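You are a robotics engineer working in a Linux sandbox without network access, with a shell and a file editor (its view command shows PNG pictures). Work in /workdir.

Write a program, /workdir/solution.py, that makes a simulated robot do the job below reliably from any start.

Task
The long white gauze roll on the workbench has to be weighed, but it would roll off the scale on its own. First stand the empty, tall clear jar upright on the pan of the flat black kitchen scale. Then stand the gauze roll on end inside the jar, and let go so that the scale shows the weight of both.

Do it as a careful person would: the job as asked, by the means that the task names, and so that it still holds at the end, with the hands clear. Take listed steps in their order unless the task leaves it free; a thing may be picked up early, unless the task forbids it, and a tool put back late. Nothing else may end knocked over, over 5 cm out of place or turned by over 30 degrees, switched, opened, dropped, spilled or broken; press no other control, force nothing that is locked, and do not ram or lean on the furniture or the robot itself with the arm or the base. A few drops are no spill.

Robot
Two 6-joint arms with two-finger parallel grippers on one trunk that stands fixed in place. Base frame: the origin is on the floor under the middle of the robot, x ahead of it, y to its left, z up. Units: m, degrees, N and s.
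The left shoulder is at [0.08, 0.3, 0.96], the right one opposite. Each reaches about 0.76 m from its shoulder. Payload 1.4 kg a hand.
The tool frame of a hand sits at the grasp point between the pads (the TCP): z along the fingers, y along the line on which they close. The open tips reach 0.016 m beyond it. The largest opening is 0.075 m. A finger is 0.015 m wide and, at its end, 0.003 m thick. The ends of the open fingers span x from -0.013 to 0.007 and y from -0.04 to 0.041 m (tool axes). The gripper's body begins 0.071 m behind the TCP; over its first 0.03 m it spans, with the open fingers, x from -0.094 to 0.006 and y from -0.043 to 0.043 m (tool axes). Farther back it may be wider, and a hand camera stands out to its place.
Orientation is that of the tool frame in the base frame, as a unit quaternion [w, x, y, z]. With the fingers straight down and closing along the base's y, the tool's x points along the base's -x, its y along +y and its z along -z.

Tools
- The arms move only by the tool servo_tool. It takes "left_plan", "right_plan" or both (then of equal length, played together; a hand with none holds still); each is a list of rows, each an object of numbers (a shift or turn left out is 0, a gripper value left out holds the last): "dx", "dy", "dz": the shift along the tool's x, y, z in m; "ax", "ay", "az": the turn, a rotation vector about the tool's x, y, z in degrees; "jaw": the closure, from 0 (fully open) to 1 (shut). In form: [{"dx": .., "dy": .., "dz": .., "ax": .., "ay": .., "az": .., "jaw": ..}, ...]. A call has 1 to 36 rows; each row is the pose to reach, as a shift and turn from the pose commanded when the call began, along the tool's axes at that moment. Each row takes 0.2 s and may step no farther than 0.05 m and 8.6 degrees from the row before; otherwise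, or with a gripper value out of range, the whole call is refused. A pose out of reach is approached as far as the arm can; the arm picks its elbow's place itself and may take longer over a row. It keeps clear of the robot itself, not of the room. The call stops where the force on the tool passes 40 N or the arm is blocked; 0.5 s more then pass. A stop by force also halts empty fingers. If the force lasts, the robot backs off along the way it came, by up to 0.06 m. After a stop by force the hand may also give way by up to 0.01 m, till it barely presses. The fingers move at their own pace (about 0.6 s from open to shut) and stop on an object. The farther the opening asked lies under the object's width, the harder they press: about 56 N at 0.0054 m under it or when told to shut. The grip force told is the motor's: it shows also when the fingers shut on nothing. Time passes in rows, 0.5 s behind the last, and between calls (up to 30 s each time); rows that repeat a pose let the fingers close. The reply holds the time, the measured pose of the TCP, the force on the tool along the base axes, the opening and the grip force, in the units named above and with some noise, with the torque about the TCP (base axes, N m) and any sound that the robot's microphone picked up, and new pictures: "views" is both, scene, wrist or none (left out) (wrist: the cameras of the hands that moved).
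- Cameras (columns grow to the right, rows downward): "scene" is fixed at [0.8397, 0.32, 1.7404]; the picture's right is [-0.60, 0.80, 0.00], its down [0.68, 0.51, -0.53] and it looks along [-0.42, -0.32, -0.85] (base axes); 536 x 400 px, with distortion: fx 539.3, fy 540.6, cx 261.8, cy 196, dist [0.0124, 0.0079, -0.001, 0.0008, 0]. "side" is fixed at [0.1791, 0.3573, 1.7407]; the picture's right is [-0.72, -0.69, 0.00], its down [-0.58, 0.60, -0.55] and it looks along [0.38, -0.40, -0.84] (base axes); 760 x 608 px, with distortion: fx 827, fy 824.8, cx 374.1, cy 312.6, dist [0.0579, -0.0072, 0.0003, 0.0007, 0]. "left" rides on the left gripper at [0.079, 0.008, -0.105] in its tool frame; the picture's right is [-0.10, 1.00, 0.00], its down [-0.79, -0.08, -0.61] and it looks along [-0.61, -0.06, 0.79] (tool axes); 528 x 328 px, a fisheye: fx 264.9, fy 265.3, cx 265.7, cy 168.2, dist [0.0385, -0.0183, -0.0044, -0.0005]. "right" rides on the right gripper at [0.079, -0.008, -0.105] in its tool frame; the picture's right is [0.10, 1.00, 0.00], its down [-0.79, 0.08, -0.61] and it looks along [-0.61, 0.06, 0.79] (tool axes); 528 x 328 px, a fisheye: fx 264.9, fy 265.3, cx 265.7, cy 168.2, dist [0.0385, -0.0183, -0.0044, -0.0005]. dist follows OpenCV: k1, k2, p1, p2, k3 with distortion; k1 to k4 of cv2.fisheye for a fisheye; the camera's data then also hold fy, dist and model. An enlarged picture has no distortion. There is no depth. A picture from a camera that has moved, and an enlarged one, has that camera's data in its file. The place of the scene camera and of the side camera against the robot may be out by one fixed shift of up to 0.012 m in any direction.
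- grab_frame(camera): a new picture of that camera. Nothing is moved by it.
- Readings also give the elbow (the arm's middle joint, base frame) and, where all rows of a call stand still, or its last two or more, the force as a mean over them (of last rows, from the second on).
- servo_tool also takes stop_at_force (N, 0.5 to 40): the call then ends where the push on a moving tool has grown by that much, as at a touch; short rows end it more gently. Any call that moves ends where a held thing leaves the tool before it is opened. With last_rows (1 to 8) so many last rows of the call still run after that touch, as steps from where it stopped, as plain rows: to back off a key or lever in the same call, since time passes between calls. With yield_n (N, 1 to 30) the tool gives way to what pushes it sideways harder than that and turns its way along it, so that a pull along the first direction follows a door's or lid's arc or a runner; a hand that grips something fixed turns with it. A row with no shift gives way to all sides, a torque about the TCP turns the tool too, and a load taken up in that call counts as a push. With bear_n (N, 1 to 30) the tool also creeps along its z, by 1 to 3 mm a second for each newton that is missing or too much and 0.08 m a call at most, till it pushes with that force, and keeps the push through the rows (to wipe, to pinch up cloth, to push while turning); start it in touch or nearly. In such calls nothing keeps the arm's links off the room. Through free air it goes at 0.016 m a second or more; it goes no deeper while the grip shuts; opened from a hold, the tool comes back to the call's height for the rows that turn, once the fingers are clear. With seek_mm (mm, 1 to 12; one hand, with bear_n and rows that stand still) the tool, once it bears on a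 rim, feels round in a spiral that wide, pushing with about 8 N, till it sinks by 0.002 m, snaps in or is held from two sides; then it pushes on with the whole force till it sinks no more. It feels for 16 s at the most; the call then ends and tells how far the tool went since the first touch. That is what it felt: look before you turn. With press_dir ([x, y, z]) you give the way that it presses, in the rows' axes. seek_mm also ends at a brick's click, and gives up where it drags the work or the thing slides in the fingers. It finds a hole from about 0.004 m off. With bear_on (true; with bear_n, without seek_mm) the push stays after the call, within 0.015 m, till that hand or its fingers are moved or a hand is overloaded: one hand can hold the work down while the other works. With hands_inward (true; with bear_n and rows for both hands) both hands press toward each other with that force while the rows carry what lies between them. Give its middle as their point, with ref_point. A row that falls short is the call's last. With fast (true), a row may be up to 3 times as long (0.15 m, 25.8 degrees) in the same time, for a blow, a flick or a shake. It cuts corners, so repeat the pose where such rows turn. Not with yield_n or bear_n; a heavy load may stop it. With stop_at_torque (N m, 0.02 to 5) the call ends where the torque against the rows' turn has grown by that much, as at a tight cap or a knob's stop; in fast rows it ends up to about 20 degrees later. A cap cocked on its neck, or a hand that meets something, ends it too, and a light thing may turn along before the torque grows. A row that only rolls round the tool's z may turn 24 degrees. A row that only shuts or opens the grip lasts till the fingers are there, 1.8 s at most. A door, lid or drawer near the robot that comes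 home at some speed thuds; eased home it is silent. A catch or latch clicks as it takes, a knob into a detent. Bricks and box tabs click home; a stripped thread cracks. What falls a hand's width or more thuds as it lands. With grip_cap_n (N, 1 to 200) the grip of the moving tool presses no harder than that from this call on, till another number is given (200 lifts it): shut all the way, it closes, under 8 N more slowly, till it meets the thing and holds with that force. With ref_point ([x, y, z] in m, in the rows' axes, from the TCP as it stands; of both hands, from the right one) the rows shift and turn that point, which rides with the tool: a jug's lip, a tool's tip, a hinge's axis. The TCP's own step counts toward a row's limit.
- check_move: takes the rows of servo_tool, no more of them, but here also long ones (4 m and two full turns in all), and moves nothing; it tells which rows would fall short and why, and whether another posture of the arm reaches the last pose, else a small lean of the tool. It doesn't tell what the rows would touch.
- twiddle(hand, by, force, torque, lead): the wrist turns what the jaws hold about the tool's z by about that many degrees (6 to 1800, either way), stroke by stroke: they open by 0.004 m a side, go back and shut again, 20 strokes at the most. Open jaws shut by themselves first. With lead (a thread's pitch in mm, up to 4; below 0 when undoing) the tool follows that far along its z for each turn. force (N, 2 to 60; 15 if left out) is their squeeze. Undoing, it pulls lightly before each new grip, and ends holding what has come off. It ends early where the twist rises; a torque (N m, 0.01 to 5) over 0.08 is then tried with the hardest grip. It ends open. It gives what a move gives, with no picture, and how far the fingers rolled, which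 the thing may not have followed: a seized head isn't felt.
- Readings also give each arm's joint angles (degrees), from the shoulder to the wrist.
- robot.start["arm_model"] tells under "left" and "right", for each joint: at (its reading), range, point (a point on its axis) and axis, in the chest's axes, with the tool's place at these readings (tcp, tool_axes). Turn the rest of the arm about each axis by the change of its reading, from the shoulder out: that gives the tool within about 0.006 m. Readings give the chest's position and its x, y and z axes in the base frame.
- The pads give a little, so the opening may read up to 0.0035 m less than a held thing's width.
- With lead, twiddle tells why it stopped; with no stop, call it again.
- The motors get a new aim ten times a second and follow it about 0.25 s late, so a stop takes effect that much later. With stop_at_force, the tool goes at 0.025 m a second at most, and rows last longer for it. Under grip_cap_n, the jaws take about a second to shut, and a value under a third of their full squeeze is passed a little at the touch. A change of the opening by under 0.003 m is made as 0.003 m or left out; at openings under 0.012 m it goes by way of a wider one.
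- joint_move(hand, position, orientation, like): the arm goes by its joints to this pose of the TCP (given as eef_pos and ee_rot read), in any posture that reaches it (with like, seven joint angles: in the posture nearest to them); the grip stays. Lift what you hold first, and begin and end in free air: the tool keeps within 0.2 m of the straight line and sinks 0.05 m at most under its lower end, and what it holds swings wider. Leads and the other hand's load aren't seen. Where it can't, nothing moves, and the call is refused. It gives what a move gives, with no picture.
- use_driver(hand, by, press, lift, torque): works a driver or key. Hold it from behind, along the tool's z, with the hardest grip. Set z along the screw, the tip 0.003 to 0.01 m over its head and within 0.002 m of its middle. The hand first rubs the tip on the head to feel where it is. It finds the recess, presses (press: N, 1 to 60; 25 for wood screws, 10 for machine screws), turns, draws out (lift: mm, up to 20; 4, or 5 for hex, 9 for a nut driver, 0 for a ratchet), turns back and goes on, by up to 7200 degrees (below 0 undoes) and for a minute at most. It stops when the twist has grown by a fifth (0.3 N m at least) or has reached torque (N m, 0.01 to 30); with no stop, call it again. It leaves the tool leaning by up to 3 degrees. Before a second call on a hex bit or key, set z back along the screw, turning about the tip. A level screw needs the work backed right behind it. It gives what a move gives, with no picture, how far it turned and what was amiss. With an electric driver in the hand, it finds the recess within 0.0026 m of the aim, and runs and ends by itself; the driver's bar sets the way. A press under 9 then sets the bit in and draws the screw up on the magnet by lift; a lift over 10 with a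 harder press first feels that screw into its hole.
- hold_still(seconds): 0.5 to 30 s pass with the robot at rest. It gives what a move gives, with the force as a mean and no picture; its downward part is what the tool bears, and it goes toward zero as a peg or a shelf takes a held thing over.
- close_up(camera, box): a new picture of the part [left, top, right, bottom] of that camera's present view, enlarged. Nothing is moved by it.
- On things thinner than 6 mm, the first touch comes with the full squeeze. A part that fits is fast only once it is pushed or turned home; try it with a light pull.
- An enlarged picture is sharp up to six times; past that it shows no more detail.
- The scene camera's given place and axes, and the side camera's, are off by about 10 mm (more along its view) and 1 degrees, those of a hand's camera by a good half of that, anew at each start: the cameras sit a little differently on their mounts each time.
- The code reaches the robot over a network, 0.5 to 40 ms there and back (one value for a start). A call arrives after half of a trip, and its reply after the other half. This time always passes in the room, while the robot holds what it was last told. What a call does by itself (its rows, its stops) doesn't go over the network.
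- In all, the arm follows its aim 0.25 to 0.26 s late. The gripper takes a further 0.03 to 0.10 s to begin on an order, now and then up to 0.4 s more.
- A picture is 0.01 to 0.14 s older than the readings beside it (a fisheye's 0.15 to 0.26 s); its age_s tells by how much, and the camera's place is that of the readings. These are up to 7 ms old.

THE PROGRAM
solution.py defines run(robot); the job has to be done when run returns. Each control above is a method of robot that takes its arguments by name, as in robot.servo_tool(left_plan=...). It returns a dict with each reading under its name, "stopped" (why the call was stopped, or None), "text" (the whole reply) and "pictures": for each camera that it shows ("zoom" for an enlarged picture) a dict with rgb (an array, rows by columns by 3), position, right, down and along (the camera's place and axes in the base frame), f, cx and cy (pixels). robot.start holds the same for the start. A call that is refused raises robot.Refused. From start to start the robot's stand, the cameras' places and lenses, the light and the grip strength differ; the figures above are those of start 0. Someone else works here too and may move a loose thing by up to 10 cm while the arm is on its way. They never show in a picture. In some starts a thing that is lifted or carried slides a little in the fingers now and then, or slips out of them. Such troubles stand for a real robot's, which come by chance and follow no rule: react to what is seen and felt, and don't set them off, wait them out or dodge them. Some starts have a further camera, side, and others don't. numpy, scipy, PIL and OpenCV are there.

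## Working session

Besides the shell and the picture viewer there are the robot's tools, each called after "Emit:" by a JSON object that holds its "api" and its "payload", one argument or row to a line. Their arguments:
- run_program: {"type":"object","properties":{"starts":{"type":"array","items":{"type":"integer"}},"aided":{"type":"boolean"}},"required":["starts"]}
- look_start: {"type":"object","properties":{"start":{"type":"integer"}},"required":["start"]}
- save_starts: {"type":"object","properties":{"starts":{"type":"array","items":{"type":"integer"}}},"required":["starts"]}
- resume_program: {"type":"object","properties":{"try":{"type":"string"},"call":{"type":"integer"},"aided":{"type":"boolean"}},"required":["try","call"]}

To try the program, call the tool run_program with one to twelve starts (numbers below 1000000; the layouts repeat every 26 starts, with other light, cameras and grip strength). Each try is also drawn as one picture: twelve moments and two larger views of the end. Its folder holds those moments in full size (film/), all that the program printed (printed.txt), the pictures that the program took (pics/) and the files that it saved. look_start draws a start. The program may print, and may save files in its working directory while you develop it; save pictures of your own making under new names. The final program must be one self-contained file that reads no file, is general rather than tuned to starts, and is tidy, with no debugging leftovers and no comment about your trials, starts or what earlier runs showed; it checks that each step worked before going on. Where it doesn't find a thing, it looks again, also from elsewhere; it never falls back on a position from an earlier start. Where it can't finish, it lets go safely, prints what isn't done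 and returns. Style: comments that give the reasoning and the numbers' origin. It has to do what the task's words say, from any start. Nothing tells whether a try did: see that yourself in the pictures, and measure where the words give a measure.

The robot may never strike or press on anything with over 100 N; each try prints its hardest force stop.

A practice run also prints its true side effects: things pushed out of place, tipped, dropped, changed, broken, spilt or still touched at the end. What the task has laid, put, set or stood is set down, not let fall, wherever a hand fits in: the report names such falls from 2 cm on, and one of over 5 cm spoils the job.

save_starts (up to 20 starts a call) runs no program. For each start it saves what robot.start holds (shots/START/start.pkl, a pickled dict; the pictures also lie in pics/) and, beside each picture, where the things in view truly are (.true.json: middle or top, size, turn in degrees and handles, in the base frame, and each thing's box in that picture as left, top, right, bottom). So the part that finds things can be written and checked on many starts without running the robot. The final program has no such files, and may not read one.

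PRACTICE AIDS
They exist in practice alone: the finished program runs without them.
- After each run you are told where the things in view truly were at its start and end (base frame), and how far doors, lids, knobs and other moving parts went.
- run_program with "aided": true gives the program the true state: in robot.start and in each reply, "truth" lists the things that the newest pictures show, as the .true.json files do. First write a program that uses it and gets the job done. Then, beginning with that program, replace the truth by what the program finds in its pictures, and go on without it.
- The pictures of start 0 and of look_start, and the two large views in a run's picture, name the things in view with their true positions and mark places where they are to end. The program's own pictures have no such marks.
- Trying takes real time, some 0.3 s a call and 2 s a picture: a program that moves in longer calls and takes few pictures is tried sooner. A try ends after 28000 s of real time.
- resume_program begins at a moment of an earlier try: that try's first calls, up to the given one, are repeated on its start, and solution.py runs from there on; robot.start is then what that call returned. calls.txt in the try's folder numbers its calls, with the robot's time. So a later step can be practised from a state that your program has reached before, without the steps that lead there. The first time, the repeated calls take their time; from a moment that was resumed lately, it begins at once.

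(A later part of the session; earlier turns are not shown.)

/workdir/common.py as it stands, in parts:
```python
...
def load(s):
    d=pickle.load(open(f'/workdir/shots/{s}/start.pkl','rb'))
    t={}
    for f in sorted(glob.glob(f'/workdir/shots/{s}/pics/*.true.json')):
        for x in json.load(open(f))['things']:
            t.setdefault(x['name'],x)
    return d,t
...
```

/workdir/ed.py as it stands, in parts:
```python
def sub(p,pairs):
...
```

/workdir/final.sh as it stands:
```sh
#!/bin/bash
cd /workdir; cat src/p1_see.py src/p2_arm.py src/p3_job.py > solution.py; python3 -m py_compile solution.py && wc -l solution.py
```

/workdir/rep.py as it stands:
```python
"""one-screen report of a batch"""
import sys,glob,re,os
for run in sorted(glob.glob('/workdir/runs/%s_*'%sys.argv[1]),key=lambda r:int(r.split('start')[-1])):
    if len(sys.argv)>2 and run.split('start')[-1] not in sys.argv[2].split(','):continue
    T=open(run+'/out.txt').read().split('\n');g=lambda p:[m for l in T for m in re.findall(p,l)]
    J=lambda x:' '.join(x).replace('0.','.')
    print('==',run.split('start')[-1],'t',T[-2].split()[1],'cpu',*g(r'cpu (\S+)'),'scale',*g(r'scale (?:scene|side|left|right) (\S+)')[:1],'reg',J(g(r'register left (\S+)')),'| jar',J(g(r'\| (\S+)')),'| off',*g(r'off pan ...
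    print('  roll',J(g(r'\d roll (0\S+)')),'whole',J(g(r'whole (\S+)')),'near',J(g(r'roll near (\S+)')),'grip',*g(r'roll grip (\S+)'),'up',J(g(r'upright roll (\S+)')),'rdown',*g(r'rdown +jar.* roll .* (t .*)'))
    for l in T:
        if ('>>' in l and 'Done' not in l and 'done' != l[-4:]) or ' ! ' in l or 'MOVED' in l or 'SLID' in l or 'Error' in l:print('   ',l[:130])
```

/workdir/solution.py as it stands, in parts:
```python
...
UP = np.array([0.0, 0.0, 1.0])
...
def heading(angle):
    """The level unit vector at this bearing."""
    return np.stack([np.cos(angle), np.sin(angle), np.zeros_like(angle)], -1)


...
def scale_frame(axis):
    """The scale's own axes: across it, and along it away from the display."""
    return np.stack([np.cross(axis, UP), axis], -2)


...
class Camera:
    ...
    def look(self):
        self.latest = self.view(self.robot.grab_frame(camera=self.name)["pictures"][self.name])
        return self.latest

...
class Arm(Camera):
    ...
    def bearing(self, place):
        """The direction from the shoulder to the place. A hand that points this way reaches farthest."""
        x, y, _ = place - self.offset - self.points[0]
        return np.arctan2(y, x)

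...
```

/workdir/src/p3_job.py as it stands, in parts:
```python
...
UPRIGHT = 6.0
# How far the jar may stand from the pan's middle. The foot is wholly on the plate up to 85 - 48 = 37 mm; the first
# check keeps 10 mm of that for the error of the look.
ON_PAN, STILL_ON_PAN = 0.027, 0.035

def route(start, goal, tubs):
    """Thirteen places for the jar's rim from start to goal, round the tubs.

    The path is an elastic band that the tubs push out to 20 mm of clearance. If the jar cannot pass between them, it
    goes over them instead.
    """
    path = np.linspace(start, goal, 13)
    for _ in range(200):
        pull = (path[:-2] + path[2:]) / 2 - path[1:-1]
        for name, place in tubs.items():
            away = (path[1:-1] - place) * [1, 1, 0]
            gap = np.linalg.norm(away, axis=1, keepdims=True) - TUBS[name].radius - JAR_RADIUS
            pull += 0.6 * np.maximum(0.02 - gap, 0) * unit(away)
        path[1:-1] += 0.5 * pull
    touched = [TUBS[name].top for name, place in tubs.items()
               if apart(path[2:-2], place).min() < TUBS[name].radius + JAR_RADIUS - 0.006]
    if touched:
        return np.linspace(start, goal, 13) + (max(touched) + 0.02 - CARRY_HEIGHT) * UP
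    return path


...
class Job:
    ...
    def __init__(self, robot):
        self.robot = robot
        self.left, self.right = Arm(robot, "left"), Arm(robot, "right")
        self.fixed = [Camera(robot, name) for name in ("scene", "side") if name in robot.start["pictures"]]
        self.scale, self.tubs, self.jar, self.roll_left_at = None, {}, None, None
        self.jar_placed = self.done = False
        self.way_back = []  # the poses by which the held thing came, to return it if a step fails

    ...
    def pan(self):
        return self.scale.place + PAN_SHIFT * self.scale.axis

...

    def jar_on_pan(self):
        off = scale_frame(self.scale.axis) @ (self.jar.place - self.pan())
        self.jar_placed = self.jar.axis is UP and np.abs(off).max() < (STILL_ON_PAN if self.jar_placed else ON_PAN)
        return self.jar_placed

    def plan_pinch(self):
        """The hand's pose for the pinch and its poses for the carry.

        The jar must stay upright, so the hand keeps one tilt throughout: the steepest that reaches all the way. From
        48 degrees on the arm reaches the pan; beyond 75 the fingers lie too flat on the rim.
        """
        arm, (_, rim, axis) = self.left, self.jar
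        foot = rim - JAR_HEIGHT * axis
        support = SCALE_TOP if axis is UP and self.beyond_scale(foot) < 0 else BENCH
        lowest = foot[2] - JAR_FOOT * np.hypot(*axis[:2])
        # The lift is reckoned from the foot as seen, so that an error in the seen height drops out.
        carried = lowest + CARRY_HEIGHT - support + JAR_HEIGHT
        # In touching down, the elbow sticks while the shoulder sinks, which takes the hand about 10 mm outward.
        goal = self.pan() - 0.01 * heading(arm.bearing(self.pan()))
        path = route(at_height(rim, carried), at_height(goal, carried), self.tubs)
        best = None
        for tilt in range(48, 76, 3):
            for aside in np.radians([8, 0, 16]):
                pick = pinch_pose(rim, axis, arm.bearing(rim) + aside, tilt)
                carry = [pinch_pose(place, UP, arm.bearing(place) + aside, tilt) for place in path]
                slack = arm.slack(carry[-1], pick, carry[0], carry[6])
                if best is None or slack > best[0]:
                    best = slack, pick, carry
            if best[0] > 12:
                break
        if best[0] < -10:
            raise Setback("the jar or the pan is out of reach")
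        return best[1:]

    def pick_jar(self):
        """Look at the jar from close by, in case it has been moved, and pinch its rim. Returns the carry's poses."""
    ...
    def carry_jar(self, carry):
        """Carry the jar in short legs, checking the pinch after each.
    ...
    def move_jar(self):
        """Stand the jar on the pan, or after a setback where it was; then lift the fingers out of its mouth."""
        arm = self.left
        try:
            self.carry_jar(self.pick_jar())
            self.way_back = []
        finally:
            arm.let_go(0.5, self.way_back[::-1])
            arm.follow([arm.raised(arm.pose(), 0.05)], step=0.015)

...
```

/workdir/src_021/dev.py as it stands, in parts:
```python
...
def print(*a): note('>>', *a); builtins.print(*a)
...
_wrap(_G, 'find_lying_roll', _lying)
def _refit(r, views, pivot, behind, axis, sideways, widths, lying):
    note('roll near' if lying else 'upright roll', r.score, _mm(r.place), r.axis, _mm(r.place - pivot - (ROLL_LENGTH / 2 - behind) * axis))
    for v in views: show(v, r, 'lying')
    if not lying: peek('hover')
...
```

Emit:
{"api": "run_program", "payload": {
  "starts": [1001,1002,1003,1004,1005,1006],
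  "aided": false
}}

```text
start 1001: the program crashed; ended at 128 s after 84 calls; force stops 0; side effects: none; picture: runs/022_start1001/film.png
truly, at the start (base frame, m): clear jar middle [0.537, 0.262, 0.906], turned -139.0 degrees; kitchen scale pan top [0.57, 0.086, 0.838], turned 141.0 degrees; gauze roll middle [0.522, -0.132, 0.833], turned -71.0 degrees; steel comb middle [0.47, -0.155, 0.823], turned -104.0 degrees; pink tub middle [0.473, 0.175, 0.872], turned -139.0 degrees; red spatula middle [0.475, 0.173, 0.874], turned -138.0 degrees; tape roll middle [0.367, -0.068, 0.845], turned -109.0 degrees; alcohol bottle middle [0.299, -0.078, 0.894], turned -174.0 degrees; dryer nozzle middle [0.412, 0.049, 0.849], turned -102.0 degrees; thin flex middle [0.342, 0.009, 0.812]; kitchen scale tare button middle [0.593, 0.202, 0.839], slid to -0.0 (shut 0.0, open 0.002); black transformer middle [0.456, 0.111, 0.662], turned -129.0 degrees; kitchen scale middle [0.582, 0.1, 0.829], turned 141.0 degrees; black flex middle [0.743, -0.257, 0.853]; mauve rag middle [0.749, -0.323, 0.827], its own corners [[0.651, -0.269, 0.824], [0.705, -0.426, 0.821], [0.843, -0.349, 0.824], [0.8, -0.234, 0.823]], 81% lying open; old receipt middle [0.661, -0.055, 0.82], its own corners [[0.593, -0.023, 0.82], [0.611, -0.111, 0.82], [0.729, -0.087, 0.82], [0.711, 0.001, 0.82]], 100% lying open
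truly, at the end (base frame, m): clear jar middle [0.589, 0.084, 0.924], turned -150.0 degrees; kitchen scale pan top [0.571, 0.086, 0.838], turned 141.0 degrees; gauze roll middle [0.531, -0.133, 0.833], turned -71.0 degrees; steel comb middle [0.47, -0.155, 0.823], turned -104.0 degrees; alcohol bottle middle [0.299, -0.078, 0.894], turned -174.0 degrees; tape roll middle [0.367, -0.068, 0.845], turned -109.0 degrees; red spatula middle [0.475, 0.173, 0.874], turned -138.0 degrees; pink tub middle [0.473, 0.175, 0.872], turned -139.0 degrees; kitchen scale tare button middle [0.593, 0.201, 0.839], slid to -0.0 (shut 0.0, open 0.002); thin flex middle [0.342, 0.009, 0.812]; magenta tub middle [0.697, 0.275, 0.898], turned -129.0 degrees; dryer nozzle middle [0.412, 0.049, 0.849], turned -102.0 degrees; black flex middle [0.743, -0.259, 0.852]; kitchen scale middle [0.582, 0.1, 0.829], turned 141.0 degrees; old receipt middle [0.661, -0.055, 0.82], its own corners [[0.593, -0.023, 0.82], [0.611, -0.111, 0.82], [0.729, -0.087, 0.82], [0.711, 0.001, 0.82]], 100% lying open; mauve rag middle [0.749, -0.322, 0.827], its own corners [[0.651, -0.269, 0.824], [0.705, -0.425, 0.821], [0.843, -0.349, 0.824], [0.8, -0.234, 0.823]], 81% lying open
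truly, parts that move: kitchen scale tare button slides from 0 (shut) to 2 (open) mm: -0 at the start, -0 to -0 on the way, -0 at the end
Traceback (most recent call last):
  File "solution.py", line 1433, in run
    try: _run(_D['robot'])
         ~~~~^^^^^^^^^^^^^
  File "solution.py", line 1353, in run
    Job(robot).work()
    ~~~~~~~~~~~~~~~^^
  File "solution.py", line 1336, in work
    self.advance()
    ~~~~~~~~~~~~^^
  File "solution.py", line 1329, in advance
    self.move_roll()
    ~~~~~~~~~~~~~~^^
  File "solution.py", line 1279, in move_roll
    self.insert_roll()
    ~~~~~~~~~~~~~~~~^^
  File "solution.py", line 1248, in insert_roll
    roll = self.sight_upright_roll(place + axes @ (foot + length * axis), length, axes @ axis, axes[:, 1],
  File "solution.py", line 1216, in sight_upright_roll
    roll = refit_roll(views, pivot, behind, axis, sideways, widths, lying=False, witnesses=witnesses)
  File "solution.py", line 1401, in g
    r = f(*a, **k); after(r, *a, **k); return r
                    ~~~~~^^^^^^^^^^^^
TypeError: _refit() got an unexpected keyword argument 'witnesses'

start 1002: the program crashed; ended at 124 s after 79 calls; force stops 0; side effects: none; picture: runs/022_start1002/film.png
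truly, at the start (base frame, m): clear jar middle [0.596, 0.142, 0.906], turned -145.0 degrees; kitchen scale pan top [0.61, -0.036, 0.838], turned 135.0 degrees; gauze roll middle [0.537, -0.247, 0.833], turned -78.0 degrees; steel comb middle [0.483, -0.264, 0.823], turned -110.0 degrees; tape roll middle [0.391, -0.166, 0.845], turned -116.0 degrees; alcohol bottle middle [0.322, -0.168, 0.894], turned 180.0 degrees; thin flex middle [0.374, -0.086, 0.812]; dryer nozzle middle [0.448, -0.055, 0.849], turned -108.0 degrees; pink tub middle [0.523, 0.064, 0.872], turned -145.0 degrees; red spatula middle [0.524, 0.061, 0.874], turned -145.0 degrees; old receipt middle [0.684, -0.186, 0.82], its own corners [[0.621, -0.146, 0.82], [0.628, -0.236, 0.82], [0.748, -0.226, 0.82], [0.74, -0.136, 0.82]], 100% lying open; kitchen scale tare button middle [0.645, 0.077, 0.839], slid to -0.0 (shut 0.0, open 0.002); black flex middle [0.743, -0.396, 0.853]; kitchen scale middle [0.623, -0.023, 0.829], turned 135.0 degrees; pin brush middle [0.752, -0.301, 0.836], turned -70.0 degrees; mauve rag middle [0.741, -0.462, 0.827], its own corners [[0.651, -0.398, 0.824], [0.686, -0.559, 0.821], [0.832, -0.498, 0.824], [0.803, -0.379, 0.823]], 81% lying open
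truly, at the end (base frame, m): clear jar middle [0.621, -0.034, 0.924], turned -155.0 degrees; kitchen scale pan top [0.61, -0.036, 0.838], turned 135.0 degrees; gauze roll middle [0.559, -0.241, 0.833], turned -78.0 degrees; alcohol bottle middle [0.322, -0.168, 0.894], turned 180.0 degrees; steel comb middle [0.483, -0.264, 0.823], turned -110.0 degrees; tape roll middle [0.391, -0.166, 0.845], turned -116.0 degrees; red spatula middle [0.524, 0.061, 0.874], turned -145.0 degrees; thin flex middle [0.374, -0.086, 0.812]; pink tub middle [0.523, 0.064, 0.872], turned -145.0 degrees; dryer nozzle middle [0.448, -0.055, 0.849], turned -108.0 degrees; kitchen scale tare button middle [0.646, 0.076, 0.839], slid to -0.0 (shut 0.0, open 0.002); magenta tub middle [0.757, 0.138, 0.898], turned -135.0 degrees; old receipt middle [0.684, -0.186, 0.82], its own corners [[0.621, -0.146, 0.82], [0.628, -0.236, 0.82], [0.748, -0.226, 0.82], [0.74, -0.136, 0.82]], 100% lying open; black flex middle [0.742, -0.398, 0.85]; kitchen scale middle [0.623, -0.023, 0.829], turned 135.0 degrees; pin brush middle [0.752, -0.301, 0.836], turned -70.0 degrees
truly, parts that move: kitchen scale tare button slides from 0 (shut) to 2 (open) mm: -0 at the start, -0 to -0 on the way, -0 at the end
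Traceback (most recent call last):
  File "solution.py", line 1433, in run
    try: _run(_D['robot'])
         ~~~~^^^^^^^^^^^^^
  File "solution.py", line 1353, in run
    Job(robot).work()
    ~~~~~~~~~~~~~~~^^
  File "solution.py", line 1336, in work
    self.advance()
    ~~~~~~~~~~~~^^
  File "solution.py", line 1329, in advance
    self.move_roll()
    ~~~~~~~~~~~~~~^^
  File "solution.py", line 1279, in move_roll
    self.insert_roll()
    ~~~~~~~~~~~~~~~~^^
  File "solution.py", line 1248, in insert_roll
    roll = self.sight_upright_roll(place + axes @ (foot + length * axis), length, axes @ axis, axes[:, 1],
  File "solution.py", line 1216, in sight_upright_roll
    roll = refit_roll(views, pivot, behind, axis, sideways, widths, lying=False, witnesses=witnesses)
  File "solution.py", line 1401, in g
    r = f(*a, **k); after(r, *a, **k); return r
                    ~~~~~^^^^^^^^^^^^
TypeError: _refit() got an unexpected keyword argument 'witnesses'

start 1003: the program crashed; ended at 129 s after 83 calls; force stops 0; side effects: none; picture: runs/022_start1003/film.png
truly, at the start (base frame, m): clear jar middle [0.566, 0.143, 0.906], turned -149.0 degrees; kitchen scale pan top [0.566, -0.036, 0.838], turned 131.0 degrees; gauze roll middle [0.479, -0.241, 0.833], turned -82.0 degrees; steel comb middle [0.423, -0.254, 0.823], turned -114.0 degrees; tape roll middle [0.339, -0.15, 0.845], turned -120.0 degrees; alcohol bottle middle [0.27, -0.147, 0.894], turned 176.0 degrees; pink tub middle [0.487, 0.069, 0.872], turned -149.0 degrees; red spatula middle [0.488, 0.067, 0.874], turned -149.0 degrees; thin flex middle [0.328, -0.069, 0.812]; dryer nozzle middle [0.404, -0.044, 0.849], turned -113.0 degrees; old receipt middle [0.629, -0.192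, 0.82], its own corners [[0.569, -0.147, 0.82], [0.57, -0.237, 0.82], [0.69, -0.236, 0.82], [0.689, -0.146, 0.82]], 100% lying open; black flex middle [0.673, -0.405, 0.853]; pin brush middle [0.688, -0.311, 0.836], turned -74.0 degrees; kitchen scale tare button middle [0.61, 0.073, 0.839], slid to -0.0 (shut 0.0, open 0.002); mauve rag middle [0.666, -0.471, 0.827], its own corners [[0.581, -0.4, 0.824], [0.604, -0.564, 0.821], [0.754, -0.514, 0.824], [0.733, -0.393, 0.823]], 81% lying open; black flex middle [0.72, -0.37, 0.845]
truly, at the end (base frame, m): clear jar middle [0.563, -0.04, 0.924], turned -164.0 degrees; kitchen scale pan top [0.566, -0.036, 0.838], turned 131.0 degrees; gauze roll middle [0.478, -0.239, 0.833], turned -83.0 degrees; steel comb middle [0.421, -0.254, 0.823], turned -113.0 degrees; tape roll middle [0.339, -0.15, 0.845], turned -120.0 degrees; alcohol bottle middle [0.27, -0.147, 0.894], turned 176.0 degrees; red spatula middle [0.488, 0.067, 0.874], turned -149.0 degrees; pink tub middle [0.487, 0.069, 0.872], turned -149.0 degrees; dryer nozzle middle [0.404, -0.044, 0.849], turned -113.0 degrees; thin flex middle [0.328, -0.069, 0.812]; old receipt middle [0.629, -0.192, 0.82], its own corners [[0.569, -0.147, 0.82], [0.57, -0.237, 0.82], [0.69, -0.236, 0.82], [0.689, -0.146, 0.82]], 100% lying open; magenta tub middle [0.726, 0.126, 0.898], turned -139.0 degrees; kitchen scale tare button middle [0.61, 0.073, 0.839], slid to -0.0 (shut 0.0, open 0.002); black flex middle [0.672, -0.407, 0.852]; pin brush middle [0.688, -0.311, 0.836], turned -74.0 degrees; mauve rag middle [0.666, -0.471, 0.827], its own corners [[0.581, -0.4, 0.824], [0.604, -0.564, 0.821], [0.754, -0.514, 0.824], [0.733, -0.393, 0.823]], 81% lying open
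truly, parts that move: kitchen scale tare button slides from 0 (shut) to 2 (open) mm: -0 at the start, -0 to -0 on the way, -0 at the end
Traceback (most recent call last):
  File "solution.py", line 1433, in run
    try: _run(_D['robot'])
         ~~~~^^^^^^^^^^^^^
  File "solution.py", line 1353, in run
    Job(robot).work()
    ~~~~~~~~~~~~~~~^^
  File "solution.py", line 1336, in work
    self.advance()
    ~~~~~~~~~~~~^^
  File "solution.py", line 1329, in advance
    self.move_roll()
    ~~~~~~~~~~~~~~^^
  File "solution.py", line 1279, in move_roll
    self.insert_roll()
    ~~~~~~~~~~~~~~~~^^
  File "solution.py", line 1248, in insert_roll
    roll = self.sight_upright_roll(place + axes @ (foot + length * axis), length, axes @ axis, axes[:, 1],
  File "solution.py", line 1216, in sight_upright_roll
    roll = refit_roll(views, pivot, behind, axis, sideways, widths, lying=False, witnesses=witnesses)
  File "solution.py", line 1401, in g
    r = f(*a, **k); after(r, *a, **k); return r
                    ~~~~~^^^^^^^^^^^^
TypeError: _refit() got an unexpected keyword argument 'witnesses'

start 1004: the program crashed; ended at 126 s after 82 calls; force stops 0; side effects: none; picture: runs/022_start1004/film.png
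truly, at the start (base frame, m): clear jar middle [0.546, 0.239, 0.906], turned -140.0 degrees; kitchen scale pan top [0.576, 0.063, 0.838], turned 140.0 degrees; gauze roll middle [0.523, -0.154, 0.833], turned -72.0 degrees; steel comb middle [0.471, -0.176, 0.823], turned -105.0 degrees; pink tub middle [0.481, 0.154, 0.872], turned -140.0 degrees; red spatula middle [0.482, 0.152, 0.874], turned -140.0 degrees; tape roll middle [0.37, -0.087, 0.845], turned -110.0 degrees; alcohol bottle middle [0.302, -0.095, 0.894], turned -175.0 degrees; kitchen scale tare button middle [0.601, 0.178, 0.839], slid to -0.0 (shut 0.0, open 0.002); dryer nozzle middle [0.417, 0.029, 0.849], turned -103.0 degrees; kitchen scale middle [0.588, 0.077, 0.829], turned 140.0 degrees; thin flex middle [0.346, -0.009, 0.812]; black transformer middle [0.462, 0.091, 0.662], turned -130.0 degrees; magenta tub middle [0.707, 0.249, 0.898], turned -130.0 degrees; black flex middle [0.742, -0.284, 0.853]; old receipt middle [0.664, -0.08, 0.82], its own corners [[0.597, -0.046, 0.82], [0.613, -0.135, 0.82], [0.731, -0.114, 0.82], [0.715, -0.025, 0.82]], 100% lying open
truly, at the end (base frame, m): clear jar middle [0.574, 0.057, 0.924], turned -148.0 degrees; kitchen scale pan top [0.577, 0.063, 0.838], turned 139.0 degrees; gauze roll middle [0.529, -0.146, 0.833], turned -72.0 degrees; steel comb middle [0.47, -0.176, 0.823], turned -104.0 degrees; red spatula middle [0.482, 0.152, 0.874], turned -140.0 degrees; alcohol bottle middle [0.302, -0.095, 0.894], turned -175.0 degrees; pink tub middle [0.481, 0.154, 0.872], turned -140.0 degrees; tape roll middle [0.37, -0.087, 0.845], turned -110.0 degrees; magenta tub middle [0.707, 0.249, 0.898], turned -130.0 degrees; kitchen scale tare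 button middle [0.603, 0.177, 0.839], slid to -0.0 (shut 0.0, open 0.002); kitchen scale middle [0.589, 0.076, 0.829], turned 139.0 degrees; dryer nozzle middle [0.417, 0.029, 0.849], turned -103.0 degrees; thin flex middle [0.346, -0.009, 0.812]; spare lead plug middle [0.726, 0.055, 0.834], turned -70.0 degrees; black flex middle [0.741, -0.285, 0.853]; mauve rag middle [0.746, -0.349, 0.827], its own corners [[0.65, -0.294, 0.824], [0.7, -0.452, 0.821], [0.839, -0.378, 0.824], [0.799, -0.262, 0.823]], 82% lying open
truly, parts that move: kitchen scale tare button slides from 0 (shut) to 2 (open) mm: -0 at the start, -0 to -0 on the way, -0 at the end
Traceback (most recent call last):
  File "solution.py", line 1433, in run
    try: _run(_D['robot'])
         ~~~~^^^^^^^^^^^^^
  File "solution.py", line 1353, in run
    Job(robot).work()
    ~~~~~~~~~~~~~~~^^
  File "solution.py", line 1336, in work
    self.advance()
    ~~~~~~~~~~~~^^
  File "solution.py", line 1329, in advance
    self.move_roll()
    ~~~~~~~~~~~~~~^^
  File "solution.py", line 1279, in move_roll
    self.insert_roll()
    ~~~~~~~~~~~~~~~~^^
  File "solution.py", line 1248, in insert_roll
    roll = self.sight_upright_roll(place + axes @ (foot + length * axis), length, axes @ axis, axes[:, 1],
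  File "solution.py", line 1216, in sight_upright_roll
    roll = refit_roll(views, pivot, behind, axis, sideways, widths, lying=False, witnesses=witnesses)
  File "solution.py", line 1401, in g
    r = f(*a, **k); after(r, *a, **k); return r
                    ~~~~~^^^^^^^^^^^^
TypeError: _refit() got an unexpected keyword argument 'witnesses'

start 1005: the program crashed; ended at 124 s after 82 calls; force stops 0; side effects: none; picture: runs/022_start1005/film.png
truly, at the start (base frame, m): clear jar middle [0.577, 0.168, 0.906], turned -147.0 degrees; kitchen scale pan top [0.586, -0.01, 0.838], turned 133.0 degrees; gauze roll middle [0.508, -0.219, 0.833], turned -79.0 degrees; steel comb middle [0.453, -0.235, 0.823], turned -112.0 degrees; tape roll middle [0.364, -0.135, 0.845], turned -117.0 degrees; alcohol bottle middle [0.295, -0.136, 0.894], turned 178.0 degrees; pink tub middle [0.501, 0.091, 0.872], turned -147.0 degrees; red spatula middle [0.503, 0.089, 0.874], turned -146.0 degrees; thin flex middle [0.349, -0.055, 0.812]; dryer nozzle middle [0.424, -0.026, 0.849], turned -110.0 degrees; old receipt middle [0.656, -0.162, 0.82], its own corners [[0.594, -0.121, 0.82], [0.599, -0.211, 0.82], [0.719, -0.203, 0.82], [0.714, -0.114, 0.82]], 100% lying open; kitchen scale tare button middle [0.624, 0.101, 0.839], slid to -0.0 (shut 0.0, open 0.002); black flex middle [0.71, -0.374, 0.853]; pin brush middle [0.721, -0.279, 0.836], turned -72.0 degrees; mauve rag middle [0.707, -0.439, 0.827], its own corners [[0.618, -0.373, 0.824], [0.649, -0.535, 0.821], [0.796, -0.478, 0.824], [0.77, -0.358, 0.823]], 81% lying open; black transformer middle [0.476, 0.03, 0.662], turned -137.0 degrees
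truly, at the end (base frame, m): clear jar middle [0.576, -0.021, 0.924], turned -161.0 degrees; kitchen scale pan top [0.586, -0.01, 0.838], turned 133.0 degrees; gauze roll middle [0.51, -0.222, 0.833], turned -79.0 degrees; steel comb middle [0.453, -0.235, 0.823], turned -111.0 degrees; alcohol bottle middle [0.295, -0.136, 0.894], turned 178.0 degrees; red spatula middle [0.503, 0.089, 0.874], turned -146.0 degrees; tape roll middle [0.364, -0.135, 0.845], turned -117.0 degrees; pink tub middle [0.501, 0.091, 0.872], turned -147.0 degrees; kitchen scale tare button middle [0.624, 0.101, 0.839], slid to -0.0 (shut 0.0, open 0.002); dryer nozzle middle [0.424, -0.026, 0.849], turned -110.0 degrees; magenta tub middle [0.737, 0.16, 0.898], turned -137.0 degrees; thin flex middle [0.349, -0.055, 0.812]; kitchen scale middle [0.599, 0.002, 0.829], turned 133.0 degrees; black flex middle [0.71, -0.375, 0.852]; old receipt middle [0.656, -0.162, 0.82], its own corners [[0.594, -0.121, 0.82], [0.599, -0.211, 0.82], [0.719, -0.203, 0.82], [0.714, -0.114, 0.82]], 100% lying open; mauve rag middle [0.707, -0.439, 0.827], its own corners [[0.617, -0.374, 0.824], [0.649, -0.536, 0.821], [0.796, -0.478, 0.824], [0.77, -0.358, 0.823]], 82% lying open
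truly, parts that move: kitchen scale tare button slides from 0 (shut) to 2 (open) mm: -0 at the start, -0 to -0 on the way, -0 at the end
Traceback (most recent call last):
  File "solution.py", line 1433, in run
    try: _run(_D['robot'])
         ~~~~^^^^^^^^^^^^^
  File "solution.py", line 1353, in run
    Job(robot).work()
    ~~~~~~~~~~~~~~~^^
  File "solution.py", line 1336, in work
    self.advance()
    ~~~~~~~~~~~~^^
  File "solution.py", line 1329, in advance
    self.move_roll()
    ~~~~~~~~~~~~~~^^
  File "solution.py", line 1279, in move_roll
    self.insert_roll()
    ~~~~~~~~~~~~~~~~^^
  File "solution.py", line 1248, in insert_roll
    roll = self.sight_upright_roll(place + axes @ (foot + length * axis), length, axes @ axis, axes[:, 1],
  File "solution.py", line 1216, in sight_upright_roll
    roll = refit_roll(views, pivot, behind, axis, sideways, widths, lying=False, witnesses=witnesses)
  File "solution.py", line 1401, in g
    r = f(*a, **k); after(r, *a, **k); return r
                    ~~~~~^^^^^^^^^^^^
TypeError: _refit() got an unexpected keyword argument 'witnesses'

start 1006: the program crashed; ended at 131 s after 88 calls; force stops 0; side effects: none; picture: runs/022_start1006/film.png
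truly, at the start (base frame, m): clear jar middle [0.544, 0.228, 0.906], turned -139.0 degrees; kitchen scale pan top [0.577, 0.052, 0.838], turned 141.0 degrees; gauze roll middle [0.527, -0.166, 0.833], turned -72.0 degrees; steel comb middle [0.475, -0.188, 0.823], turned -104.0 degrees; pink tub middle [0.479, 0.141, 0.872], turned -139.0 degrees; red spatula middle [0.481, 0.139, 0.874], turned -139.0 degrees; tape roll middle [0.373, -0.101, 0.845], turned -109.0 degrees; alcohol bottle middle [0.305, -0.111, 0.894], turned -174.0 degrees; kitchen scale tare button middle [0.599, 0.167, 0.839], slid to -0.0 (shut 0.0, open 0.002); dryer nozzle middle [0.418, 0.015, 0.849], turned -102.0 degrees; thin flex middle [0.348, -0.024, 0.812]; kitchen scale middle [0.588, 0.066, 0.829], turned 141.0 degrees; magenta tub middle [0.704, 0.241, 0.898], turned -129.0 degrees; black transformer middle [0.462, 0.078, 0.662], turned -129.0 degrees; old receipt middle [0.667, -0.089, 0.82], its own corners [[0.599, -0.057, 0.82], [0.616, -0.145, 0.82], [0.734, -0.122, 0.82], [0.717, -0.034, 0.82]], 100% lying open; black flex middle [0.748, -0.292, 0.853]
truly, at the end (base frame, m): clear jar middle [0.578, 0.042, 0.924], turned -153.0 degrees; kitchen scale pan top [0.577, 0.052, 0.838], turned 141.0 degrees; gauze roll middle [0.537, -0.165, 0.833], turned -72.0 degrees; alcohol bottle middle [0.305, -0.111, 0.894], turned -174.0 degrees; steel comb middle [0.475, -0.188, 0.823], turned -104.0 degrees; red spatula middle [0.481, 0.139, 0.874], turned -139.0 degrees; tape roll middle [0.373, -0.101, 0.845], turned -109.0 degrees; pink tub middle [0.479, 0.141, 0.872], turned -139.0 degrees; magenta tub middle [0.704, 0.241, 0.898], turned -129.0 degrees; kitchen scale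 tare button middle [0.599, 0.167, 0.839], slid to -0.0 (shut 0.0, open 0.002); kitchen scale middle [0.588, 0.066, 0.829], turned 141.0 degrees; thin flex middle [0.348, -0.024, 0.812]; dryer nozzle middle [0.418, 0.015, 0.849], turned -102.0 degrees; spare lead plug middle [0.724, 0.046, 0.834], turned -67.0 degrees; black flex middle [0.748, -0.293, 0.852]; old receipt middle [0.667, -0.089, 0.82], its own corners [[0.599, -0.057, 0.82], [0.616, -0.145, 0.82], [0.734, -0.122, 0.82], [0.717, -0.034, 0.82]], 100% lying open
truly, parts that move: kitchen scale tare button slides from 0 (shut) to 2 (open) mm: -0 at the start, -0 to -0 on the way, -0 at the end
Traceback (most recent call last):
  File "solution.py", line 1433, in run
    try: _run(_D['robot'])
         ~~~~^^^^^^^^^^^^^
  File "solution.py", line 1353, in run
    Job(robot).work()
    ~~~~~~~~~~~~~~~^^
  File "solution.py", line 1336, in work
    self.advance()
    ~~~~~~~~~~~~^^
  File "solution.py", line 1329, in advance
    self.move_roll()
    ~~~~~~~~~~~~~~^^
  File "solution.py", line 1279, in move_roll
    self.insert_roll()
    ~~~~~~~~~~~~~~~~^^
  File "solution.py", line 1248, in insert_roll
    roll = self.sight_upright_roll(place + axes @ (foot + length * axis), length, axes @ axis, axes[:, 1],
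  File "solution.py", line 1216, in sight_upright_roll
    roll = refit_roll(views, pivot, behind, axis, sideways, widths, lying=False, witnesses=witnesses)
  File "solution.py", line 1401, in g
    r = f(*a, **k); after(r, *a, **k); return r
                    ~~~~~^^^^^^^^^^^^
TypeError: _refit() got an unexpected keyword argument 'witnesses'
```

```bash
cd /workdir && sed -i 's/def _refit(r, views, pivot, behind, axis, sideways, widths, lying):/def _refit(r, views, pivot, behind, axis, sideways, widths, lying, **k):/' src/dev.py && ./final.sh && python3 - <<'EOF'
import ast,re
s=open('solution.py').read();t=ast.parse(s)
names=[n.name for n in ast.walk(t) if isinstance(n,(ast.FunctionDef,ast.ClassDef))]+[x.id for n in t.body if isinstance(n,ast.Assign) for x in ast.walk(n.targets[0]) if isinstance(x,ast.Name)]
print('unused:',[n for n in names if len(re.findall(r'\b'+n+r'\b',s))<2])
for f in ast.walk(t):
    if isinstance(f,ast.FunctionDef):
        st={x.id for x in ast.walk(f) if isinstance(x,ast.Name) and isinstance(x.ctx,ast.Store)}|{a.arg for a in f.args.args};ld={x.id for x in ast.walk(f) if isinstance(x,ast.Name) and isinstance(x.ctx,ast.Load)}
        if st-ld-{'_','self'}:print(f.name,st-ld-{'_','self'})
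EOF
python3 rep.py 022 | grep -v Error | cut -c1-200
```

```text
1353 solution.py
unused: ['run']
== 1001 t 127.9 cpu 49 scale 0.30 reg .27 .28 .22 .22 | jar  | off [-17.3 -15.1] pinch 3.7
  roll .38 .21 whole .24 near .17 .16 grip 25 up  rdown
== 1002 t 124.2 cpu 49 scale 0.48 reg .27 .28 .32 .32 | jar  | off [-8.0 -14.5] pinch 4.1
  roll .31 .33 whole .26 near .19 grip 25 up  rdown
== 1003 t 128.8 cpu 50 scale 0.40 reg .30 .31 .30 .31 | jar  | off [-1.1 5.5] pinch 3.5
  roll .37 .12 whole .25 near .19 .16 grip 25 up  rdown
== 1004 t 125.8 cpu 49 scale 0.38 reg .27 .26 .25 .25 | jar  | off [-3.9 3.7] pinch 3.5
  roll .36 .16 whole .30 near .15 grip 25 up  rdown
== 1005 t 123.9 cpu 49 scale 0.45 reg .23 .23 .28 .28 | jar  | off [-4.3 7.7] pinch 4.6
  roll .28 .31 whole .25 near .16 grip 25 up  rdown
== 1006 t 131.0 cpu 49 scale 0.30 reg .27 .29 .29 .29 | jar  | off [-7.0 8.1] pinch 3.2 3.6
  roll .39 .34 whole .27 near .17 .15 grip 25 up  rdown
     87 126.4   ! servo_tool None [right hand out of reach, approached as far as the arm can: row 1 (row 1: the arm can't take that po
```

Emit:
{"api": "run_program", "payload": {
  "starts": [1007,1008],
  "aided": false
}}

```text
start 1007: the program ran to its end; ended at 140 s after 101 calls; force stops 0; side effects: none; picture: runs/023_start1007/film.png
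truly, at the start (base frame, m): clear jar middle [0.564, 0.113, 0.906], turned -148.0 degrees; kitchen scale pan top [0.57, -0.066, 0.838], turned 132.0 degrees; gauze roll middle [0.487, -0.273, 0.833], turned -80.0 degrees; steel comb middle [0.432, -0.288, 0.823], turned -113.0 degrees; tape roll middle [0.345, -0.186, 0.845], turned -118.0 degrees; alcohol bottle middle [0.276, -0.185, 0.894], turned 177.0 degrees; thin flex middle [0.332, -0.106, 0.812]; dryer nozzle middle [0.407, -0.078, 0.849], turned -111.0 degrees; old receipt middle [0.637, -0.22, 0.82], its own corners [[0.575, -0.177, 0.82], [0.578, -0.267, 0.82], [0.698, -0.262, 0.82], [0.695, -0.172, 0.82]], 100% lying open; pink tub middle [0.487, 0.037, 0.872], turned -148.0 degrees; red spatula middle [0.489, 0.035, 0.874], turned -148.0 degrees; kitchen scale middle [0.583, -0.054, 0.829], turned 132.0 degrees; black flex middle [0.686, -0.432, 0.853]; pin brush middle [0.699, -0.338, 0.836], turned -73.0 degrees; kitchen scale tare button middle [0.61, 0.045, 0.839], slid to -0.0 (shut 0.0, open 0.002); mauve rag middle [0.681, -0.498, 0.827], its own corners [[0.593, -0.43, 0.824], [0.621, -0.593, 0.821], [0.77, -0.539, 0.824], [0.746, -0.418, 0.823]], 81% lying open
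truly, at the end (base frame, m): clear jar middle [0.596, -0.067, 0.924], turned -153.0 degrees; kitchen scale pan top [0.57, -0.066, 0.838], turned 132.0 degrees; gauze roll middle [0.599, -0.062, 0.96], turned 55.0 degrees; steel comb middle [0.431, -0.288, 0.823], turned -112.0 degrees; tape roll middle [0.345, -0.186, 0.845], turned -118.0 degrees; alcohol bottle middle [0.276, -0.185, 0.894], turned 177.0 degrees; dryer nozzle middle [0.407, -0.078, 0.849], turned -111.0 degrees; thin flex middle [0.332, -0.106, 0.812]; red spatula middle [0.489, 0.035, 0.874], turned -148.0 degrees; pink tub middle [0.487, 0.037, 0.872], turned -148.0 degrees; old receipt middle [0.637, -0.22, 0.82], its own corners [[0.575, -0.177, 0.82], [0.578, -0.267, 0.82], [0.698, -0.262, 0.82], [0.695, -0.172, 0.82]], 100% lying open; kitchen scale middle [0.583, -0.054, 0.829], turned 132.0 degrees; black flex middle [0.685, -0.433, 0.853]; kitchen scale tare button middle [0.611, 0.044, 0.839], slid to -0.0 (shut 0.0, open 0.002); pin brush middle [0.699, -0.338, 0.836], turned -73.0 degrees; magenta tub middle [0.724, 0.101, 0.898], turned -138.0 degrees
truly, parts that move: kitchen scale tare button slides from 0 (shut) to 2 (open) mm: -0 at the start, -0 to -0 on the way, -0 at the end
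Done: the jar stands on the pan, and the roll stands in the jar.

start 1008: the program ran to its end; ended at 136 s after 100 calls; force stops 0; side effects: none; picture: runs/023_start1008/film.png
truly, at the start (base frame, m): clear jar middle [0.596, 0.16, 0.906], turned -147.0 degrees; kitchen scale pan top [0.603, -0.019, 0.838], turned 133.0 degrees; gauze roll middle [0.523, -0.227, 0.833], turned -80.0 degrees; steel comb middle [0.468, -0.242, 0.823], turned -112.0 degrees; tape roll middle [0.379, -0.141, 0.845], turned -118.0 degrees; alcohol bottle middle [0.311, -0.141, 0.894], turned 178.0 degrees; pink tub middle [0.519, 0.083, 0.872], turned -147.0 degrees; thin flex middle [0.365, -0.061, 0.812]; red spatula middle [0.521, 0.081, 0.874], turned -147.0 degrees; dryer nozzle middle [0.44, -0.033, 0.849], turned -111.0 degrees; old receipt middle [0.671, -0.172, 0.82], its own corners [[0.609, -0.13, 0.82], [0.614, -0.22, 0.82], [0.733, -0.214, 0.82], [0.729, -0.124, 0.82]], 100% lying open; kitchen scale tare button middle [0.642, 0.092, 0.839], slid to -0.0 (shut 0.0, open 0.002); black flex middle [0.723, -0.384, 0.853]; pin brush middle [0.735, -0.289, 0.836], turned -72.0 degrees; mauve rag middle [0.718, -0.45, 0.827], its own corners [[0.63, -0.382, 0.824], [0.66, -0.545, 0.821], [0.808, -0.49, 0.824], [0.783, -0.37, 0.823]], 81% lying open; kitchen scale middle [0.616, -0.007, 0.829], turned 133.0 degrees
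truly, at the end (base frame, m): clear jar middle [0.609, -0.014, 0.924], turned -162.0 degrees; kitchen scale pan top [0.603, -0.019, 0.838], turned 133.0 degrees; gauze roll middle [0.611, -0.013, 0.96], turned 160.0 degrees; steel comb middle [0.468, -0.242, 0.823], turned -112.0 degrees; tape roll middle [0.379, -0.141, 0.845], turned -118.0 degrees; alcohol bottle middle [0.311, -0.141, 0.894], turned 178.0 degrees; red spatula middle [0.521, 0.081, 0.874], turned -147.0 degrees; pink tub middle [0.519, 0.083, 0.872], turned -147.0 degrees; dryer nozzle middle [0.44, -0.033, 0.849], turned -111.0 degrees; thin flex middle [0.365, -0.061, 0.812]; kitchen scale tare button middle [0.642, 0.092, 0.839], slid to -0.0 (shut 0.0, open 0.002); old receipt middle [0.671, -0.172, 0.82], its own corners [[0.609, -0.13, 0.82], [0.614, -0.22, 0.82], [0.733, -0.214, 0.82], [0.729, -0.124, 0.82]], 100% lying open; black flex middle [0.721, -0.386, 0.852]; magenta tub middle [0.756, 0.149, 0.898], turned -137.0 degrees; pin brush middle [0.735, -0.289, 0.836], turned -72.0 degrees; mauve rag middle [0.718, -0.45, 0.827], its own corners [[0.629, -0.383, 0.824], [0.66, -0.545, 0.821], [0.808, -0.49, 0.824], [0.783, -0.369, 0.823]], 82% lying open
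truly, parts that move: kitchen scale tare button slides from 0 (shut) to 2 (open) mm: -0 at the start, -0 to -0 on the way, -0 at the end
Done: the jar stands on the pan, and the roll stands in the jar.
```

View /workdir/runs/023_start1007/film.png

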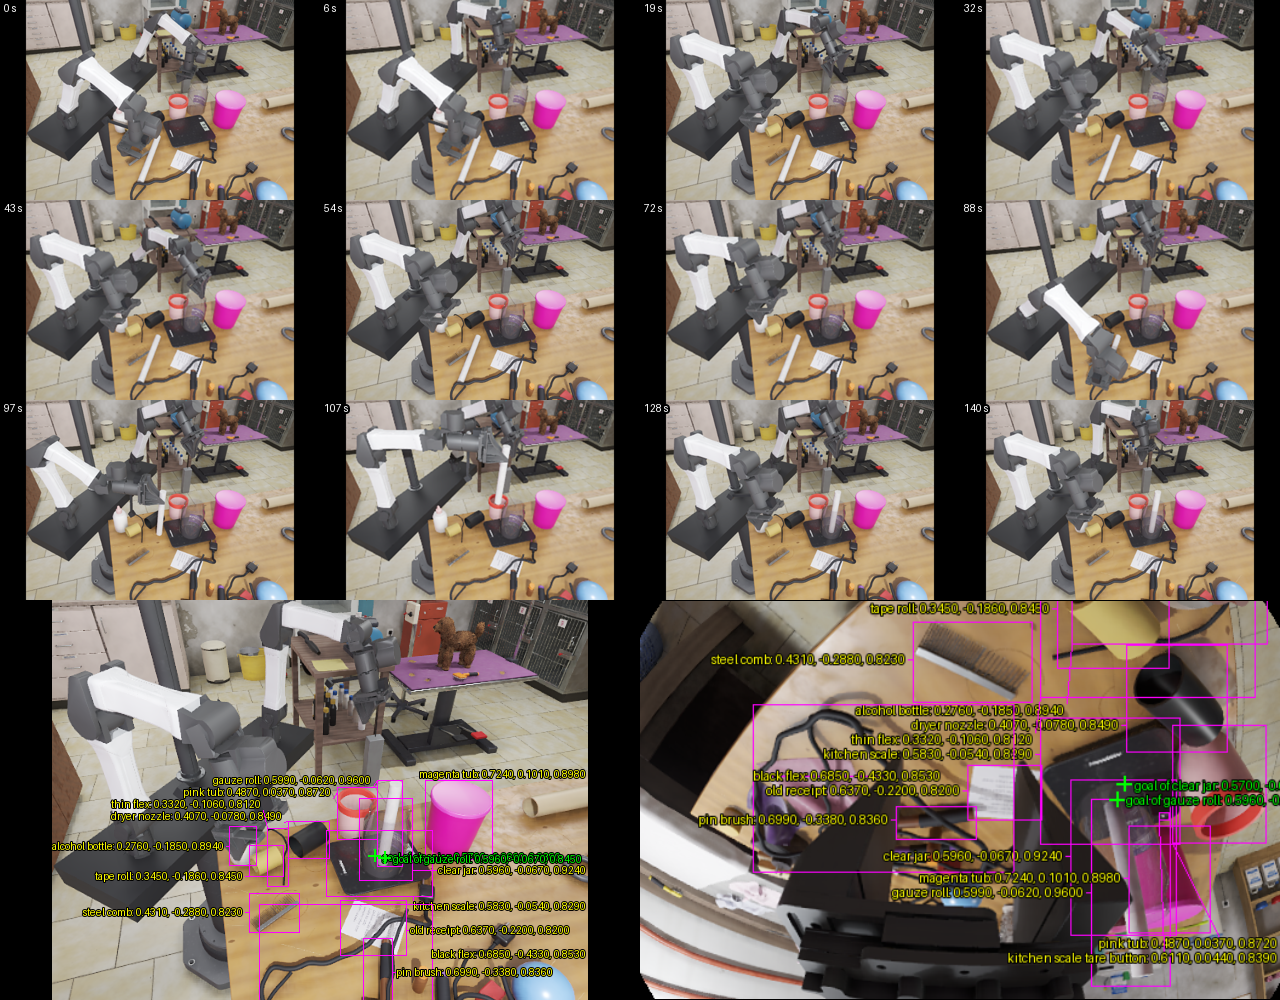

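```bash
cd /workdir && python3 - <<'EOF'
import json,glob
f=sorted(glob.glob('shots/38/pics/*scene.true.json'))[0]
T=json.load(open(f));T=T if isinstance(T,list) else T.get('things',T)
for t in T:
    if any(k in t['name'] for k in('scale','jar','gauze')):print({k:v for k,v in t.items() if k!='box'})
EOF
cat fin.py | head -20; for b in 017 018 019 020 021; do python3 fin.py $b; done 2>&1 | cut -c1-140
```

```text
{'name': 'clear jar', 'centre': [0.585, 0.177, 0.906], 'size': [0.104, 0.099, 0.172], 'yaw': -143.0, 'tilt': 0, 'foot_top_z': [0.82, 0.992]}
{'name': 'kitchen scale pan', 'top': [0.606, 0.0, 0.838], 'size': [0.146, 0.14], 'yaw': 137.0}
{'name': 'gauze roll', 'centre': [0.542, -0.214, 0.833], 'size': [0.235, 0.026, 0.026], 'yaw': -75.0, 'tilt': 9, 'foot_top_z': [0.818, 0.848]}
{'name': 'kitchen scale tare button', 'centre': [0.636, 0.113, 0.839], 'handles': [[0.636, 0.113, 0.841]], 'moves': 'slides', 'axis': [0.0, 0.0, -1.0], 'now': -0.0, 'shut_open': [0.0, 0.002]}
{'name': 'kitchen scale', 'centre': [0.618, 0.013, 0.829], 'size': [0.17, 0.22, 0.018], 'yaw': 137.0, 'tilt': 0, 'foot_top_z': [0.82, 0.838]}
"""true end state of a batch, from the dev log"""
import sys,glob,re,numpy as np
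for run in sorted(glob.glob('/workdir/runs/%s_*'%sys.argv[1]),key=lambda r:int(r.split('start')[-1])):
    T=open(run+'/out.txt').read()
    v=lambda s:np.array(s.split(),float)
    pan=v(re.search(r'scale pan \[(.*?)\]',T).group(1))
    m=re.search(r'## end +jar \[(.*?)\] t (\S+).*roll \[(.*?)\] t (\S+) foot (\S+)',T)
    if not m: print(run[-8:],'no end');continue
    j=v(m.group(1));b=(pan-[80,300,0])[:2];b/=np.linalg.norm(b);d=(j-pan)[:2]
    print(run.split('start')[-1],'out %.0f left %.0f'%(d@b,d@[-b[1],b[0]]),'tilt',m.group(2),'roll-jar',(v(m.group(3))-j),m.group(4),m.group(5))
11 out 18 left 2 tilt 0 roll-jar [ 1.  3. 36.] 90 842
18 out 2 left -4 tilt 0 roll-jar [ 4.  3. 36.] 90 842
21 out -18 left 8 tilt 0 roll-jar [-2.  2. 36.] 90 842
22 out -0 left 11 tilt 0 roll-jar [ 2.  1. 36.] 90 842
23 out -5 left 17 tilt 0 roll-jar [ 2.  3. 36.] 90 842
24 out -0 left -2 tilt 0 roll-jar [-2.  2. 36.] 90 842
22 out 1 left 7 tilt 0 roll-jar [ 4.  4. 36.] 90 842
25 out 13 left 6 tilt 0 roll-jar [ 2.  7. 36.] 90 842
26 out 4 left -6 tilt 0 roll-jar [ 5.  7. 36.] 90 842
27 out 4 left 1 tilt 0 roll-jar [-1.  2. 36.] 90 842
28 out 11 left -4 tilt 0 roll-jar [ 2.  3. 36.] 90 842
29 out 8 left -1 tilt 0 roll-jar [ 4.  5. 36.] 90 842
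101 out 2 left 3 tilt 0 roll-jar [ 2.  3. 36.] 90 842
202 out -1 left 8 tilt 0 roll-jar [ 6.  5. 36.] 90 842
303 out 11 left 11 tilt 0 roll-jar [ 5.  8. 36.] 90 842
404 out 12 left 12 tilt 0 roll-jar [ 0. -2. 36.] 91 842
505 out 3 left 9 tilt 0 roll-jar [ 4.  4. 36.] 90 842
606 out 11 left 15 tilt 0 roll-jar [ 6.  0. 36.] 90 842
30 out 23 left 11 tilt 0 roll-jar [ 6.  6. 36.] 90 842
31 out 9 left 0 tilt 0 roll-jar [ -95. -113.   14.] 90 820
32 out 18 left -1 tilt 0 roll-jar [ 1. -2. 36.] 90 842
33 out 10 left 8 tilt 0 roll-jar [ -94. -120.   14.] 90 820
35 out 3 left 1 tilt 0 roll-jar [-505. -381. -911.] 21 -4.0
36 out 8 left 11 tilt 0 roll-jar [-32. -66.  32.] 90 838
31 out -17 left -141 tilt 101 roll-jar [ 12. 109. -27.] 63 833
33 out 16 left 21 tilt 0 roll-jar [ 8.  2. 36.] 90 842
36 out 10 left 10 tilt 0 roll-jar [-447. -568. -911.] 53 -5.0
37 out -1 left 5 tilt 0 roll-jar [ 2.  2. 36.] 90 842
```

```bash
cd /workdir && python3 - <<'EOF'
from ed import *
sub('src/p3_job.py',[
(("# How far the jar may stand from the pan's middle.","\n\ndef route"),
"""# How far the jar may stand from the pan's middle. Its foot is wholly on the pan up to 70 - 48 = 22 mm, and still on the
# scale's flat top up to 85 - 48 = 37 mm. Both keep 2 mm for the error of the look.
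ON_PAN, ON_TOP = 0.02, 0.035
"""),
("""        self.jar_placed = self.done = False
""","""        self.carries, self.jar_placed, self.done = 0, False, False
"""),
("""    def jar_on_pan(self):
        off = scale_frame(self.scale.axis) @ (self.jar.place - self.pan())
        self.jar_placed = self.jar.axis is UP and np.abs(off).max() < (STILL_ON_PAN if self.jar_placed else ON_PAN)
""",'''    def jar_on_pan(self):
        """Whether the jar stands upright on the pan. One that is off centre, but stands safely, is set right once."""
        off = scale_frame(self.scale.axis) @ (self.jar.place - self.pan())
        limit = ON_TOP if self.jar_placed or self.carries > 1 else ON_PAN
        self.jar_placed = self.jar.axis is UP and np.abs(off).max() < limit
'''),
("""        # In touching down, the elbow sticks while the shoulder sinks, which takes the hand about 10 mm outward.
        goal = self.pan() - 0.01 * heading(arm.bearing(self.pan()))
""","""        # Setting down takes the jar some 15 mm outward, mostly because the elbow sticks while the shoulder sinks.
        goal = self.pan() - 0.015 * heading(arm.bearing(self.pan()))
"""),
("""            self.carry_jar(self.pick_jar())
""","""            self.carry_jar(self.pick_jar())
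            self.carries += 1
"""),
])
EOF
awk 'length>120{print FILENAME":"FNR}' src/p[123]*.py; ./final.sh; md5sum solution.py
```

```text
1356 solution.py
8fd05f8a8f91c5136016daf3b7a571c2  solution.py
```

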